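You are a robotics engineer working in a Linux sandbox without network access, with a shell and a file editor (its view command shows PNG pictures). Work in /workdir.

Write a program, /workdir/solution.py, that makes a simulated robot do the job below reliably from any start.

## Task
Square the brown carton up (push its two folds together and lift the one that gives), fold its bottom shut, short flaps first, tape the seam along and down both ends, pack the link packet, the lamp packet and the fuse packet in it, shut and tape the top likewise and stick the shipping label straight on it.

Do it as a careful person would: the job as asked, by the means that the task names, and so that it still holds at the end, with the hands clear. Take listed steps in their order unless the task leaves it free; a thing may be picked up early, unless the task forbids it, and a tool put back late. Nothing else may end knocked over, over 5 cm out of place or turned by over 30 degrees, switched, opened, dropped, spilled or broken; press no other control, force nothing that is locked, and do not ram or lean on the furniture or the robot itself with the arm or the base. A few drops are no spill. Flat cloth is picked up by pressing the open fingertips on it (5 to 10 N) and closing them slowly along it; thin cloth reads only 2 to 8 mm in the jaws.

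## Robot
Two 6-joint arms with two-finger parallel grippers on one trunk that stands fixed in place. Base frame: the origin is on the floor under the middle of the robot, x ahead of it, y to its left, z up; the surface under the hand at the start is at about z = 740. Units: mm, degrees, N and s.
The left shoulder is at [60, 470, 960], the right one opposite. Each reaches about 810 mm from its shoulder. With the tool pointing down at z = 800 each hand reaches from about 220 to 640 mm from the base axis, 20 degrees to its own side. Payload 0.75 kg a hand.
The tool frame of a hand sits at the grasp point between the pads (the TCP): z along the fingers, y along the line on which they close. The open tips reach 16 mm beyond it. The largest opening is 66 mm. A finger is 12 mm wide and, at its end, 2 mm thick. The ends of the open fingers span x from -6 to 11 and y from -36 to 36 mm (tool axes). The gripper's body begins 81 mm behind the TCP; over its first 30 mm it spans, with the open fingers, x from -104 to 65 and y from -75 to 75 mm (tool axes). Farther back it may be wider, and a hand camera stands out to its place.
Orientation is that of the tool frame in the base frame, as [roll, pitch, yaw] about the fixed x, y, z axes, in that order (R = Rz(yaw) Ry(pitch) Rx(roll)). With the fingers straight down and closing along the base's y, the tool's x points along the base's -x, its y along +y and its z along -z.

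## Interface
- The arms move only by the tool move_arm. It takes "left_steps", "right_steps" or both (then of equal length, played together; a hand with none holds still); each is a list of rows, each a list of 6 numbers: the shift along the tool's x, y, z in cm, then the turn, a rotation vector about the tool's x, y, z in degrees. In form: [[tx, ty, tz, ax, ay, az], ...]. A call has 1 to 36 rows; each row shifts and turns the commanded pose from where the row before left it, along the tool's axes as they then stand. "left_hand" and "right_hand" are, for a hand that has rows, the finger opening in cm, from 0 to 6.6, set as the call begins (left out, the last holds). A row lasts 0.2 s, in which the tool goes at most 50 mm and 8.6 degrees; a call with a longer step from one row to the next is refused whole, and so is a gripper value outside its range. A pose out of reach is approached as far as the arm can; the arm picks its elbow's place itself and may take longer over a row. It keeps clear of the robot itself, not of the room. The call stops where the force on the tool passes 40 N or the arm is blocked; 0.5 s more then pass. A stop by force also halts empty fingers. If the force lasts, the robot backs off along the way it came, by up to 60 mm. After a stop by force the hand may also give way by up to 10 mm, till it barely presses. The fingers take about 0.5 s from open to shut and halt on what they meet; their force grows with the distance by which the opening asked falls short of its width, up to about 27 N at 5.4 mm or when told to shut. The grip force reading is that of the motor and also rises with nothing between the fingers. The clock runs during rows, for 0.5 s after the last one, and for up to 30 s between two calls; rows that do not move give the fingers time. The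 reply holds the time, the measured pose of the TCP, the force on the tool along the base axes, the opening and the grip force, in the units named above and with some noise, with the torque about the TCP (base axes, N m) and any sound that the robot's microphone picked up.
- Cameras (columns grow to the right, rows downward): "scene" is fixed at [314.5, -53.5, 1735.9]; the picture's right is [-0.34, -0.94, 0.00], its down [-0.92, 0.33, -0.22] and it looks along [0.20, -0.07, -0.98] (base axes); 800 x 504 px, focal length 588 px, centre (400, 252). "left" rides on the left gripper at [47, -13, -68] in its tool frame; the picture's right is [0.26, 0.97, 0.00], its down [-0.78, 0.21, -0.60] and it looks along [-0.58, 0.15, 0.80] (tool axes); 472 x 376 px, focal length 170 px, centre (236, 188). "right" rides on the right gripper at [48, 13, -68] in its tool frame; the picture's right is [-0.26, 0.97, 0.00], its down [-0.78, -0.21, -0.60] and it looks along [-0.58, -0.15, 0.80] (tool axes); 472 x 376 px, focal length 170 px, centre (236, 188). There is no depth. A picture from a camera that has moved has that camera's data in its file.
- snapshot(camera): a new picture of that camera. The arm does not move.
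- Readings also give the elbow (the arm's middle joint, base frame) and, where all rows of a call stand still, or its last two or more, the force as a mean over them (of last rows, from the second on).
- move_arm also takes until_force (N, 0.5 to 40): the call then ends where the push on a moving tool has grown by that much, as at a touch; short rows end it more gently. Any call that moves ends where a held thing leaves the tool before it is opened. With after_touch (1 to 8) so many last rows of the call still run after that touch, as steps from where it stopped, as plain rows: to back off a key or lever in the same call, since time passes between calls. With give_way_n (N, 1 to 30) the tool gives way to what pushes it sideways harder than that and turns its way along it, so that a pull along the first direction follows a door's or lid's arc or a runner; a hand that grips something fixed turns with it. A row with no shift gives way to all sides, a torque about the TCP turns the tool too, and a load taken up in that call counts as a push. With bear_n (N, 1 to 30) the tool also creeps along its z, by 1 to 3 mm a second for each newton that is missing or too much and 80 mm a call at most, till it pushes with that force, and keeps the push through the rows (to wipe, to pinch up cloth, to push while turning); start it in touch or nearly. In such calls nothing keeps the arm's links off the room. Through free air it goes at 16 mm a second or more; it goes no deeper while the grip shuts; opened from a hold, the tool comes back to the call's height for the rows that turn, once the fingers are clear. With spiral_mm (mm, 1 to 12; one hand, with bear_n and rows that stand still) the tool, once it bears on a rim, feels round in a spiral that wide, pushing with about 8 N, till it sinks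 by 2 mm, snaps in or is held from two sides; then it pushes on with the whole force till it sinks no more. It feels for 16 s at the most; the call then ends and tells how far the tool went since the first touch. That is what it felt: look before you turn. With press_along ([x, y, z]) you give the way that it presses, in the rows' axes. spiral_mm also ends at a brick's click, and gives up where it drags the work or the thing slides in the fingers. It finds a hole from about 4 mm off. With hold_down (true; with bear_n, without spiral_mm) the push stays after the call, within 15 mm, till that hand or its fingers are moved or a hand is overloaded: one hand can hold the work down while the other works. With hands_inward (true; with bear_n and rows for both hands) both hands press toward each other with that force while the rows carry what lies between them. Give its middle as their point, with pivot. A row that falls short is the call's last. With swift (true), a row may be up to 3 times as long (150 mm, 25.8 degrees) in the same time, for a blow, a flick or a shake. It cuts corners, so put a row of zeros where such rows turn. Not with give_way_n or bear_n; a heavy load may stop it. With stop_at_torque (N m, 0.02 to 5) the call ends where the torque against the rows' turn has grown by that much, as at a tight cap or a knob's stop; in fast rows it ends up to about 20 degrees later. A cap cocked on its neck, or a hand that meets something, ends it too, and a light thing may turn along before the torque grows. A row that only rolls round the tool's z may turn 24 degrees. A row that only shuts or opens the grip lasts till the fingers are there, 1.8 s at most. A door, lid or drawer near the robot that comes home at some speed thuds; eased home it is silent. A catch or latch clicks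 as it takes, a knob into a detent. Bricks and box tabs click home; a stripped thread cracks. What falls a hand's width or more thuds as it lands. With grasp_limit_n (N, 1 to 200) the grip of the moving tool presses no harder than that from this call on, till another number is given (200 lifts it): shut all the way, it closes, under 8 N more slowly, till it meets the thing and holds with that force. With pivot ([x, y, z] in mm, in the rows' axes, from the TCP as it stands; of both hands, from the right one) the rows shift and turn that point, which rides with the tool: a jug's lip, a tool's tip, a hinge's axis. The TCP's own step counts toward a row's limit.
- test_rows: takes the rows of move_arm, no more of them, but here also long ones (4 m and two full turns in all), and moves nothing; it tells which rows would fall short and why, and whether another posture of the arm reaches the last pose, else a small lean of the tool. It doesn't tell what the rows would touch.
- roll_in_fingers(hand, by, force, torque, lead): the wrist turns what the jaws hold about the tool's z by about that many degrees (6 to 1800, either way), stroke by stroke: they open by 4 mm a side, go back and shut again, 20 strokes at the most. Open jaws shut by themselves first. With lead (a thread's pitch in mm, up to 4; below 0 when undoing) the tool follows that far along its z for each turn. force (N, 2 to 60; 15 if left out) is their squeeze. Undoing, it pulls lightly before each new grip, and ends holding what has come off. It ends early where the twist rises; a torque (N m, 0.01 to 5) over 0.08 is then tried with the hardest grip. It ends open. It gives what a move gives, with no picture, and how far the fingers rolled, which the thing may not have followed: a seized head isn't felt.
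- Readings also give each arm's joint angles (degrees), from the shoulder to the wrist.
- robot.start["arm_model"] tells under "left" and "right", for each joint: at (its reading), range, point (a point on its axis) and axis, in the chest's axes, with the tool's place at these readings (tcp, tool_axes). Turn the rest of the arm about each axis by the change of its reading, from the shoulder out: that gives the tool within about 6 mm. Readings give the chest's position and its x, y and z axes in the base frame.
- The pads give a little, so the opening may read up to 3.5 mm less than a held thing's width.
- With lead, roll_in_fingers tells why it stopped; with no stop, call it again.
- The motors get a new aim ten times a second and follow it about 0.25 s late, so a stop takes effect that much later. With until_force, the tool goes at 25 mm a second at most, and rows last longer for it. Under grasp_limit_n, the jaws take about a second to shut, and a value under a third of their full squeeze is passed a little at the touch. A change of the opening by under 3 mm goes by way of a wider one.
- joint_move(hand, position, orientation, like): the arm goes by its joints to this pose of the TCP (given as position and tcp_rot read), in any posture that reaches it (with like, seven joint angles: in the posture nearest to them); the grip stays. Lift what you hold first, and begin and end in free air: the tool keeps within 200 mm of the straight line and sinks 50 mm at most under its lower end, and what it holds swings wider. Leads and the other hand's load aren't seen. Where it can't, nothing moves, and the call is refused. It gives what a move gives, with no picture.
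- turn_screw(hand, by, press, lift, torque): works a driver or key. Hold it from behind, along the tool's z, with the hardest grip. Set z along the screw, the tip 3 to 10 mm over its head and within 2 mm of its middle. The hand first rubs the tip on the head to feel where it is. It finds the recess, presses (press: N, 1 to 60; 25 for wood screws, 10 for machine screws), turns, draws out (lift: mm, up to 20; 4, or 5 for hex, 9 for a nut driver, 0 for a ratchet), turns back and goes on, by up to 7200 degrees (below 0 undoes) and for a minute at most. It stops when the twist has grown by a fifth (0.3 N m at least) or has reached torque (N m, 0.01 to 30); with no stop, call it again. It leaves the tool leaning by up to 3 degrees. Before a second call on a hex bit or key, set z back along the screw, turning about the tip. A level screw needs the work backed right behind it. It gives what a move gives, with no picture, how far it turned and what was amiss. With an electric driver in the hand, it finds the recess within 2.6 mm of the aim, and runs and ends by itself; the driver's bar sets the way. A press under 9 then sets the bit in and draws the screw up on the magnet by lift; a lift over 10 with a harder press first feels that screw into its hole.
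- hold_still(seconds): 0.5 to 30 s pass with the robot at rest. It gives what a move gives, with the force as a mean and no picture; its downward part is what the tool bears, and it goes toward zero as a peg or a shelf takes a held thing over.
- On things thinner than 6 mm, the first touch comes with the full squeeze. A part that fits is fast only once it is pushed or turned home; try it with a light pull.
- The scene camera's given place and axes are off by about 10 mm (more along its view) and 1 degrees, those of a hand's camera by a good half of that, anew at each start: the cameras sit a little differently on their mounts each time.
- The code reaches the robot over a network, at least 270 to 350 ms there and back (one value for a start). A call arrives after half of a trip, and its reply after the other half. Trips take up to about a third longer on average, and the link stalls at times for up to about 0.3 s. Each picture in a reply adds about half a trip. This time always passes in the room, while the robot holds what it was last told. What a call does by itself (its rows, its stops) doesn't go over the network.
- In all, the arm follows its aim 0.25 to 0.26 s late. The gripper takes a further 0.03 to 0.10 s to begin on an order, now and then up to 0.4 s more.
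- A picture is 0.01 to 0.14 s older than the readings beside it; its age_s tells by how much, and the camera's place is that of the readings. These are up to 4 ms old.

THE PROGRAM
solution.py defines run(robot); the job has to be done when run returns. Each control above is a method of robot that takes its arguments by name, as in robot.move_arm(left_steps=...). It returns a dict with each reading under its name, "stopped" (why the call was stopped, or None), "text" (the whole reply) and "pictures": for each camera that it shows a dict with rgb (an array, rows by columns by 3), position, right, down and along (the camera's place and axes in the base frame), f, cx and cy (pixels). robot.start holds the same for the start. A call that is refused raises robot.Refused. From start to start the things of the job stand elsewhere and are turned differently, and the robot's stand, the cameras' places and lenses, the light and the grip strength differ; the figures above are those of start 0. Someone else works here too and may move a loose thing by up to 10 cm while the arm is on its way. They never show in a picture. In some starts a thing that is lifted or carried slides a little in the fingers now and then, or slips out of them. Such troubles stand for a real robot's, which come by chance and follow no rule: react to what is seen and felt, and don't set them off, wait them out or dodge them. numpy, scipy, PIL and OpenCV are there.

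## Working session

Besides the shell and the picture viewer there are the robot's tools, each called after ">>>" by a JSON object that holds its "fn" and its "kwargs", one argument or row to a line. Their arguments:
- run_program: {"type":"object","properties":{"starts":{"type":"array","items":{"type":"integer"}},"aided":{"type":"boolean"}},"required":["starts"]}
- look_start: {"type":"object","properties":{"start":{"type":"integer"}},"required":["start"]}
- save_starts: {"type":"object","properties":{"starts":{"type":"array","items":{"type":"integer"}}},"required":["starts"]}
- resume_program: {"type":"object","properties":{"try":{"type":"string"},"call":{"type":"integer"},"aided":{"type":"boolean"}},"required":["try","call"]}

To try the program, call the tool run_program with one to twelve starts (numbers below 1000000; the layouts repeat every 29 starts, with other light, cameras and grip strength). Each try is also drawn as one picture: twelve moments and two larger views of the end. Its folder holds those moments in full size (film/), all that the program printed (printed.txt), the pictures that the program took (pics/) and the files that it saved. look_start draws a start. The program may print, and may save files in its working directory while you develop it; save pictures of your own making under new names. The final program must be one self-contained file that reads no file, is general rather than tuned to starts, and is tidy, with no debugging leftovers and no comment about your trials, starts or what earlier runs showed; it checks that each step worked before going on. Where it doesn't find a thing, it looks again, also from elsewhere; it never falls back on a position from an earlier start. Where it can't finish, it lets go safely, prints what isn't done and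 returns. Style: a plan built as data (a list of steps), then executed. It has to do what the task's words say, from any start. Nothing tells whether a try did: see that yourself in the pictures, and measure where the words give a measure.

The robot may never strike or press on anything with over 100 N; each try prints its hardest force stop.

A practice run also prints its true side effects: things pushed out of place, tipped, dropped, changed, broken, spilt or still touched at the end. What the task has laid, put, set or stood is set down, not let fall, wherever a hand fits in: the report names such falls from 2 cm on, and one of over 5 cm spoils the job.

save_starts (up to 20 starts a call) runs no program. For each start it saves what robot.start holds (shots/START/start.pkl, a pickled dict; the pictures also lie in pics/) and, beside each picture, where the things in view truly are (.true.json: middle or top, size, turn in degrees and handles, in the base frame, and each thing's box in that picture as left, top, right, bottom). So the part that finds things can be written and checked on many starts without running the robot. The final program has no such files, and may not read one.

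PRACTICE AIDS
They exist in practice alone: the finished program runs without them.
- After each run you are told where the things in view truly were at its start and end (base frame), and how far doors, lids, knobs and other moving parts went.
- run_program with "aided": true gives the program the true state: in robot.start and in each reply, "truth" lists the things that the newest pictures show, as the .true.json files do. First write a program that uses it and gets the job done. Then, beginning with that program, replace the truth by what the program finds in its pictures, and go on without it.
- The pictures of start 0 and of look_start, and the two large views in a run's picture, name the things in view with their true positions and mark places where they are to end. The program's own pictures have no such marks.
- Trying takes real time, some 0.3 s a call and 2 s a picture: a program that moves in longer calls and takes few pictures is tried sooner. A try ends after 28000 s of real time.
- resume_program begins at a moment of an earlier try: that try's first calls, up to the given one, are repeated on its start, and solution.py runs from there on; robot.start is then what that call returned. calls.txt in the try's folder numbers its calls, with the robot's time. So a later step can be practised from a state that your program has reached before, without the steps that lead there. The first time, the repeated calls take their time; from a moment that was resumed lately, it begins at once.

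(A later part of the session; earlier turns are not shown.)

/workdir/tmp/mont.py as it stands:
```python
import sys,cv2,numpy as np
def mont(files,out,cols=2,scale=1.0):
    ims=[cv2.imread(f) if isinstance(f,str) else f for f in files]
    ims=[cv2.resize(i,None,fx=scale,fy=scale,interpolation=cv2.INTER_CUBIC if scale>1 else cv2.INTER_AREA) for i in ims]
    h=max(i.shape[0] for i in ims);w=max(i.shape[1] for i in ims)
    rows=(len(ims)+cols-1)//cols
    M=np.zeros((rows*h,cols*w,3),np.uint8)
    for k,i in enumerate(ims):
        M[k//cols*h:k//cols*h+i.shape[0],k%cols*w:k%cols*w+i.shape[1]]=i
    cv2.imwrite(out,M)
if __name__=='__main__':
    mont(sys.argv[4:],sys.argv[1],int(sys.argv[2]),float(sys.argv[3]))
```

```bash
cd /workdir; wc -c src/* dev/lib.py; cat dev/lib.py; cat src/z_job.py
```

```text
  4500 src/a_geometry.py
 23470 src/b_arms.py
 11684 src/c_vision.py
  5320 src/d_things.py
  4001 src/e_calibrate.py
  6687 src/f_bench.py
  8633 src/g_packets.py
 12589 src/h_carton.py
  9310 src/i_flaps.py
 10341 src/j_tape.py
  5331 src/k_label.py
  3041 src/z_job.py
 12309 dev/lib.py
117216 total
import os,glob,pickle,time,sys,json
os.environ.setdefault('OMP_NUM_THREADS','1')
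for _f in sorted(glob.glob('/workdir/src/*.py')): exec(compile(open(_f).read(),_f,'exec'))
np.set_printoptions(precision=1, suppress=True, linewidth=200)
sys.path.append('/workdir/tmp')
from mont import mont
def draw(view,parts=(),s=1.0,col=(0,255,0),im=None):
    if im is None: im=cv2.resize(cv2.cvtColor(np.uint8(view.rgb),cv2.COLOR_RGB2BGR),None,fx=s,fy=s,interpolation=cv2.INTER_CUBIC)
    if len(parts):
        for p in view.outline(parts,4)[2]: cv2.circle(im,tuple(np.int32((p+.5)*s*16-8)),12,col,-1,cv2.LINE_AA,4)
    return im
class Proxy:
    def __init__(s,robot,n=0): s._r=robot; s.n=n; s.start=robot.start; s.last=robot.start; s.Refused=robot.Refused; s.truth={}; s.note(robot.start)
    def note(s,r):
        if 'truth' in r: s.truth={t['name'].replace('brown carton ',''):t for t in r['truth']}
        for l in r.get('text','').split('\n'):
            if l and not l.startswith(('left_','right_','time_s','chest','taken')) and 'joints allow' not in l and 'stops so far' not in l: print(f'  [{s.n}]',l[:200])
    def __getattr__(s,k):
        def f(**kw):
            s.n+=1; r=getattr(s._r,k)(**kw); s.note(r)
            if 'time_s' in r: s.last=r
            return r
        return f
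def sig(r): return np.r_[r['time_s'],r['left_joint angles'],r['right_joint angles']]
def check(b,name,wait=True):
    if wait: b.wait(0.5)
    keep(b)
    p=b.robot; d={k:v for k,v in b.__dict__.items() if k!='robot'}
    pickle.dump((sig(p.last),p.n,d),open(f'ck_{name}.pkl','wb')); print(f'CK {name} call {p.n} t {p.last["time_s"]}')
def saved(run,call):
    f=open(f'/workdir/runs/{run}/states.pkl','rb'); best=None
    while True:
        try: n,d=pickle.load(f)
        except EOFError: return best
        if n<=call: best=d
def keep(b):
    with open('states.pkl','ab') as f: pickle.dump((b.robot.n,{k:v for k,v in b.__dict__.items() if k not in('robot','views')}),f)
def begin(robot,run=None,call=None,cls=None):
    sys.stdout=open('log.txt','w',buffering=1)
    cls=cls or globals().get('Job',Bench); p=Proxy(robot)
    if run:
        b=cls.__new__(cls); b.__dict__.update(saved(run,call)); b.robot=p; p.n=call; b.resumed=run
        fresh=cls(Proxy(type('R',(),dict(start=pickle.load(open('/workdir/shots/0/start.pkl','rb')),Refused=None))))
        for o,n in [(b,fresh)]+[(b.arms[h],fresh.arms[h]) for h in HANDS]:
            for k,v in n.__dict__.items(): o.__dict__.setdefault(k,v)
        return b
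    if robot.start['time_s']>0:
        best=None
        for f in sorted(glob.glob('/workdir/runs/*/ck_*.pkl'),key=os.path.getmtime)[::-1][:600]:
            try: s,n,d=pickle.load(open(f,'rb'))
            except Exception: continue
            e=abs(s-sig(robot.start)).sum()
            if best is None or e<best[0]: best=(e,f,n,d)
            if e<.01: break
        b=cls.__new__(cls); b.__dict__.update(best[3]); b.robot=p; p.n=best[2]; b.resumed=best[1].split('ck_')[-1][:-4]; print('resumed',best[1][13:],round(best[0],1))
        return b
    b=cls(p); b.resumed=None; return b
def tr(b):
    T=b.robot.truth; o=''
    for n,t in T.items():
        if 'now' in t: o+=f" {''.join(w[0] for w in n.split()[:2])}={t['now']:.0f}"
        elif n in('brown carton','red tape gun'): o+=f" {n.split()[-1]}={np.array(t['centre'],int)} y{t['yaw']:.0f} t{t['tilt']}"
    return o
def st(b,h):
    a=b.arms[h]; return f"{h[0]}: tip {at(a.now,TIP)} err {at(a.now,TIP)-at(a.aimed,TIP)} dq {a.q-a.goal} F {a.force} w {a.opening}"
FILM=[]
def shot(b,name='scene',centre=(430,-170,800),size=520,parts=(),tag='',px=380):
    v=b.look(name); im=draw(v,parts)
    if name=='scene':
        c=v.project(np.array(centre,float)); r=size/2*v.f/np.linalg.norm(v.camera[:3,3]-centre); s=px/(2*r)
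        im=cv2.warpAffine(im,np.array([[s,0,px/2-s*c[0]],[0,s,px*.4-s*c[1]]]),(px,int(px*.8)),flags=cv2.INTER_CUBIC)
    else: im=cv2.resize(im[::-1,::-1],(px,int(px*.8)),interpolation=cv2.INTER_AREA)
    im=np.uint8(255*(im/255.)**.75); cv2.putText(im,f'{b.robot.n} {tag}',(3,14),0,.45,(0,255,255),1)
    FILM.append(im); mont(FILM,'m.png',4); return v
START=int(os.getcwd().split('start')[-1].split('_')[0]) if 'start' in os.getcwd() else -1
def tg(b):
    t=b.robot.truth.get('red tape gun')
    if not t: return 'no gun'
    I=inv(b.right.now); c=at(I,t['centre']); h=at(I,t['handles'][0]) if 'handles' in t else c*0; d=c-h
    return f"gun tilt {t['tilt']} in tool: c {c} h {h} swing {np.degrees(np.arctan2(d[0],d[2])):.1f} pry {np.degrees(np.arctan2(d[1],np.hypot(d[0],d[2]))):.1f} low {t['foot_top_z'][0]}"
def true_roller(b):
    """roller frame in the tool: z=u, y=v, x=-w"""
    t=b.robot.truth['red tape gun']; I=inv(b.right.now); c=at(I,t['centre']); d=c-at(I,t['handles'][0])
    R=spin(Y*np.degrees(np.arctan2(d[0],d[2]))); return pose(c+R@[0,-51,143],R)
def s2(b,h,P=None):
    a=b.arms[h]; P=TIP if P is None else P[:3,3]; return f"{h[0]} {at(a.now,P).round()} e{(at(a.now,P)-at(a.aimed,P)).round()} F{a.force.round()}".replace('.','')
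DRY=False
_take=Body.take
def _logged(b,r):
    o=_take(b,r); keep(b)
    with open('joints.txt','a') as f:
        for h,a in b.arms.items():
            J=a.jacobian(a.q); tau=-(np.degrees(J[:3].T@a.force)/1000+J[3:].T@np.array(r[h+'_moment']))
            f.write(' '.join(f'{v:.3f}' for v in np.r_[h=='right',a.q,a.refine(a.told,a.refine(a.told,a.goal))-a.q,tau,a.sag(a.q)])+'\n')
    return o
Body.take=_logged
_look=Bench.look
def _kept(b,name):
    v=_look(b,name)
    pickle.dump(dict(name=name,png=cv2.imencode('.png',np.uint8(v.rgb))[1],f=v.f,centre=v.centre,camera=v.camera,balance=v.balance,
        arms={h:(a.now,a.opening,a.q,[a.base@F for F in a.frames(a.q+a.offset)]) for h,a in b.arms.items()},truth=b.robot.truth,state=getattr(b,'carton',None)),open(f'v{b.robot.n:03d}_{name}.pkl','wb'))
    return v
Bench.look=_kept
def load_view(f):
    d=pickle.load(open(f,'rb')); C=d['camera']
    v=View(d['name'],dict(rgb=cv2.imdecode(d['png'],1),f=d['f'],cx=d['centre'][0]+.5,cy=d['centre'][1]+.5,position=C[:3,3],along=C[:3,2],right=C[:3,0]),d['balance'])
    for h,(T,w,q,F) in d['arms'].items(): v.blockers+=placed(fingers(round(w))+HAND_SOLIDS*(h!=v.name),T)+[(s,F[k]) for k,s in LINK_SOLIDS.items() if h!=v.name]
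    v.truth,v.arms,v.state=d['truth'],d['arms'],d['state']; return v
def true_skew(T):
    for n,f in (('left wall',lambda a:a),('right wall',lambda a:a),('back wall',lambda a:180-a)):
        if n in T: return f(T[n]['now'])
    return 90.
SIDES=('front','right','back','left')
def true_state(T,guess):
    s=np.array(guess,float); s[SKEW]=true_skew(T) if any(n+' wall' in T for n in SIDES) else s[SKEW]
    names=['brown carton']+[n+' wall' for n in SIDES[1:]]+[f'{n} {e} flap' for e in ('bottom','top') for n in SIDES]
    for i,n in enumerate(names[4:]):
        if n in T: s[5+i]=T[n]['now']
    def res(x):
        t=s.copy(); t[:4]=x[:4]; M,parts=carton_model(t)
        r=[at(P,S.points.mean(0))+Z*x[4]-T[n]['centre'] for n,(S,P) in zip(names,parts) if n in T]
        if 'inside' in T: r.append(at(parts[0][1],[100,-42,70])+Z*x[4]-T['inside']['top'])
        return np.r_[np.ravel(r),.002*(x[:4]-s[:4])]
    o=least_squares(res,np.r_[s[:4],0]); s[:4]=o.x[:4]; true_state.extra=(round(o.x[4],1),round(abs(o.fun).max(),1)); return s
def see(b,tag='',name='scene'):
    v=shot(b,name,tag=str(tag))
    if not DRY: b.carton=true_state(b.robot.truth,b.carton); print(tag,'|',b.carton[:5],b.carton[5:].round().astype(int),*true_state.extra)
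    return carton_model(b.carton)[0]
def heard(b): return ' '.join(l for l in b.robot.last.get('text','').split('\n') if l.startswith('heard'))

def thumb(v,parts,centre,tag,px=300,size=560):
    im=draw(v,parts)
    if v.name=='scene':
        c=v.project(np.array(centre,float)); r=size/2*v.f/np.linalg.norm(v.camera[:3,3]-centre); s=px/(2*r)
        im=cv2.warpAffine(im,np.array([[s,0,px/2-s*c[0]],[0,s,px*.4-s*c[1]]]),(px,int(px*.8)),flags=cv2.INTER_CUBIC)
    else: im=cv2.resize(im[::-1,::-1],(px,int(px*.8)),interpolation=cv2.INTER_AREA)
    im=np.uint8(255*(im/255.)**.75); cv2.putText(im,tag,(3,14),0,.45,(0,255,255),1); return im
def _hook(cls,name,after):
    f=getattr(cls,name)
    def g(b,*a,**k):
        r=f(b,*a,**k)
        if not DRY:
            try: after(b,r,*a,**k)
            except Exception as e: print('hook',name,repr(e))
        return r
    setattr(cls,name,g)
_best=best_fit
def best_fit(*a,**k):
    r=_best(*a,**k); SH.append(round(float(r[0]),2)); return r
SH=[]
def who(skip=('g','after','_located','_found','locate','find','_trace','play','move','stay','swing','reach','grip','_logged','take')):
    f=sys._getframe(1)
    while f.f_code.co_name in skip: f=f.f_back
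    return f'{f.f_code.co_name}:{f.f_lineno}'
def _located(b,r,*a,**k):
    o=f'[{b.robot.n}] loc {who()} {b.carton[:5].round()} {SH[-1]}'
    if b.robot.truth:
        t=true_state(b.robot.truth,b.carton); e=b.carton-t; E=FLAPS[b.upper_end]; o+=f' err {e[:5]} fl {t[E].round()} {b.carton[E][::2].round()}'
        if abs(true_state.extra[0])>2 or true_state.extra[1]>3: o+=f' !{true_state.extra[0]},{true_state.extra[1]}'
    print(o)
def _found(b,r,*names,**k):
    o=f'[{b.robot.n}] find'
    for n in names:
        t=[t for m,t in b.robot.truth.items() if m in(n+' packet','red tape '+n,'shipping '+n)]
        o+=f' {n}{b.places[n].round()}'
        if t:
            e=b.places[n]-np.r_[t[0]['centre'][:2],t[0]['yaw']+90*(n=='label')]; e[2]=wrap(e[2],180)
            if abs(e).max()>2.5: o+=f'E{e.round()}'
    print(o,SH[-len(names):])
def _trace(b,r,*a,**k):
    with open('trace.txt','a') as f: f.write(f"[{b.robot.n}] {who()} "+' '.join(s2(b,h,pose(b.arms[h].spot))+f' w{b.arms[h].opening:.0f}' for h in a[0])+' '+str(b.robot.last.get('heard') or '')+'\n')
_hook(Bench,'locate',_located); _hook(Bench,'find',_found); _hook(Body,'play',_trace)
def _named(f):
    def g(b,*a):
        if not DRY: keep(b)
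        print(f'DO {f.__name__} {" ".join(map(str,a))} call {b.robot.n} t {b.robot.last["time_s"]:.0f}')
        try: f(b,*a)
        except Trouble:
            import traceback; print('  at',[f'{f.name}:{f.lineno}' for f in traceback.extract_tb(sys.exc_info()[2]) if f.name!='g'][:4],b.robot.n); raise
    return g
def steps(b,first=0,last=None,skip=0,tries=None,upto=None):
    for i,step in list(enumerate(PLAN))[first:last]:
        if not DRY: keep(b)
        print(f'STEP {i} {step.what} call {b.robot.n} t {b.robot.last["time_s"]:.0f}')
        acts=[(_named(f),*a) for f,*a in step.actions][skip if i==first else 0:upto]
        if not attempt(b,step._replace(actions=acts,tries=tries or step.tries)): print('FAILED'); return False
    if not DRY: keep(b)
    print(f'END call {b.robot.n} t {b.robot.last["time_s"]:.0f}'); return True
def _gun(b,r,*a):
    o=f'[{b.robot.n}] gun {who()} roller {b.roller[:3,3]} swing {spin_of(b.roller)[1]:.1f} w{b.right.opening}'
    if 'red tape gun' in b.robot.truth: o+=f" err {at(b.right.held[0][1],[0,0,29])-at(inv(b.right.now),b.robot.truth['red tape gun']['centre'])} true swing {tg(b).split('swing')[1][:5]}"
    print(o)
def _label(b,r,*a):
    t=b.robot.truth.get('shipping label'); print(f'[{b.robot.n}] label',r,SH[-1],t and (at(inv(b.rim),t['centre']),wrap(t['yaw']-b.carton[2],90),t.get('tilt')))
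_hook(Taping,'gauge_gun',_gun); _hook(Labelling,'gauge_label',_label)
def gun_true(b,snap='scene'):
    """true roller place in the true rim frame, real lean and side swing"""
    b.robot.snapshot(camera=snap); T=b.robot.truth; t=T.get('red tape gun')
    if not t: return 'no gun'
    s=true_state(T,b.carton); I=inv(pose(carton_model(s)[0][:3,3]+(48+true_state.extra[0])*Z,spin(Z*s[2])))
    c=at(I,t['centre']); d=c-at(I,t['handles'][0]); v=(I@b.right.now)[:3,1]; w=unit(np.cross(d,v)); u=spin(-w*10.4)@unit(d); v=np.cross(w,u)
    return f"roller {(c+143.5*u-52*v).round()} lean {np.degrees(np.arctan2(-u[0],-u[2])):.0f} side {np.degrees(np.arcsin(u[1])):.0f} nom {at(inv(b.rim)@b.right.now,b.roller[:3,3]).round()} w{b.right.opening} F{b.right.force.round()} c{s[:3].round()}".replace('. ',' ').replace('.]',']')
def _rolled(b,r,stops,*a,**k):
    if b.robot.truth and ROLL_LOG: print(f'[{b.robot.n}] roll',stops[-1],'off',np.round(a[0]) if a else '','miss',r.round(),gun_true(b))
ROLL_LOG=True
_hook(Taping,'roll',_rolled)
# ---------------------------------------------------------------- the job

class Job(Packing, Taping, Labelling):
    def __init__(self, robot):
        super().__init__(robot)
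        self.stations, self.squeezes, self.labelled = {}, 0, False
        self.gun_home = self.gun_left = None
        self.packed, self.roller, self.strips = [], np.eye(4), collections.Counter()

    def recover(self):
        """After a mishap: put down what is held and bring the hands clear."""
        for hand, arm in self.arms.items():
            name = self.taken.get(hand, [None])[0]
            if name != "label" and arm.opening < 12 and name:
                self.let_go(hand, 30)
            elif not name and self.carton is not None:
                self.grip(**{hand: min(66, arm.opening + 20)})
        if self.left.push[2] < HOLD[2] / 2 and self.creased:
            self.let_flaps_spring()
        self.withdraw(*HANDS)
        for hand, (name, place) in list(self.taken.items()):
            if name in PACKETS:
                self.set_packet(name, hand, place)
            elif name == "gun":
                self.put_gun_back()
        self.park()


# A step's actions, each with its arguments, are begun again from the first one if any of them fails.
Step = collections.namedtuple("Step", "what actions tries", defaults=(4,))
SHUT_AND_TAPE = [(Job.fold_shorts,), (Job.fold_far,), (Job.fold_near,), (Job.take_gun,), (Job.lay_tape,),
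                 (Job.put_gun_back,), (Job.check_tape,)]
PLAN = [
    Step("look the table over", [(Job.survey,), (Job.choose_stations,)]),
    Step("lay the packets aside", [(Job.make_room,)]),
    Step("square the carton up", [(Job.square,)], tries=6),
    Step("shut and tape its bottom", [(Job.stand, "taping", -90), *SHUT_AND_TAPE], tries=5),
    Step("turn it over", [(Job.stand, "packing", 90)]),
    *(Step(f"pack the {name} packet", [(Job.stand, "packing", 90), (Job.pack, name)]) for name in PACKETS),
    Step("shut and tape its top", [(Job.stand, "taping", 90), *SHUT_AND_TAPE], tries=5),
    Step("lay the label on", [(Job.lay_label,)]),
    Step("press the label on and see that it is straight", [(Job.press_label,), (Job.check_label,)], tries=2),
    Step("bring the hands clear", [(Job.park,)]),
]


def attempt(job, step):
    """Try a step till it has worked; gives whether it has."""
    for _ in range(step.tries):
        try:
            for action, *arguments in step.actions:
                action(job, *arguments)
            return True
        except (Trouble, job.robot.Refused) as error:
            print(f"Trying to {step.what}: {error}.")
        for _ in range(2):
            with contextlib.suppress(Trouble, job.robot.Refused):
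                job.recover()
                break
    return False


def run(robot):
    job = Job(robot)
    for done, step in enumerate(PLAN):
        if not attempt(job, step):
            print("Not done: " + "; ".join(rest.what for rest in PLAN[done:]) + ".")
            return
    print("The carton is packed, taped and labelled.")
```

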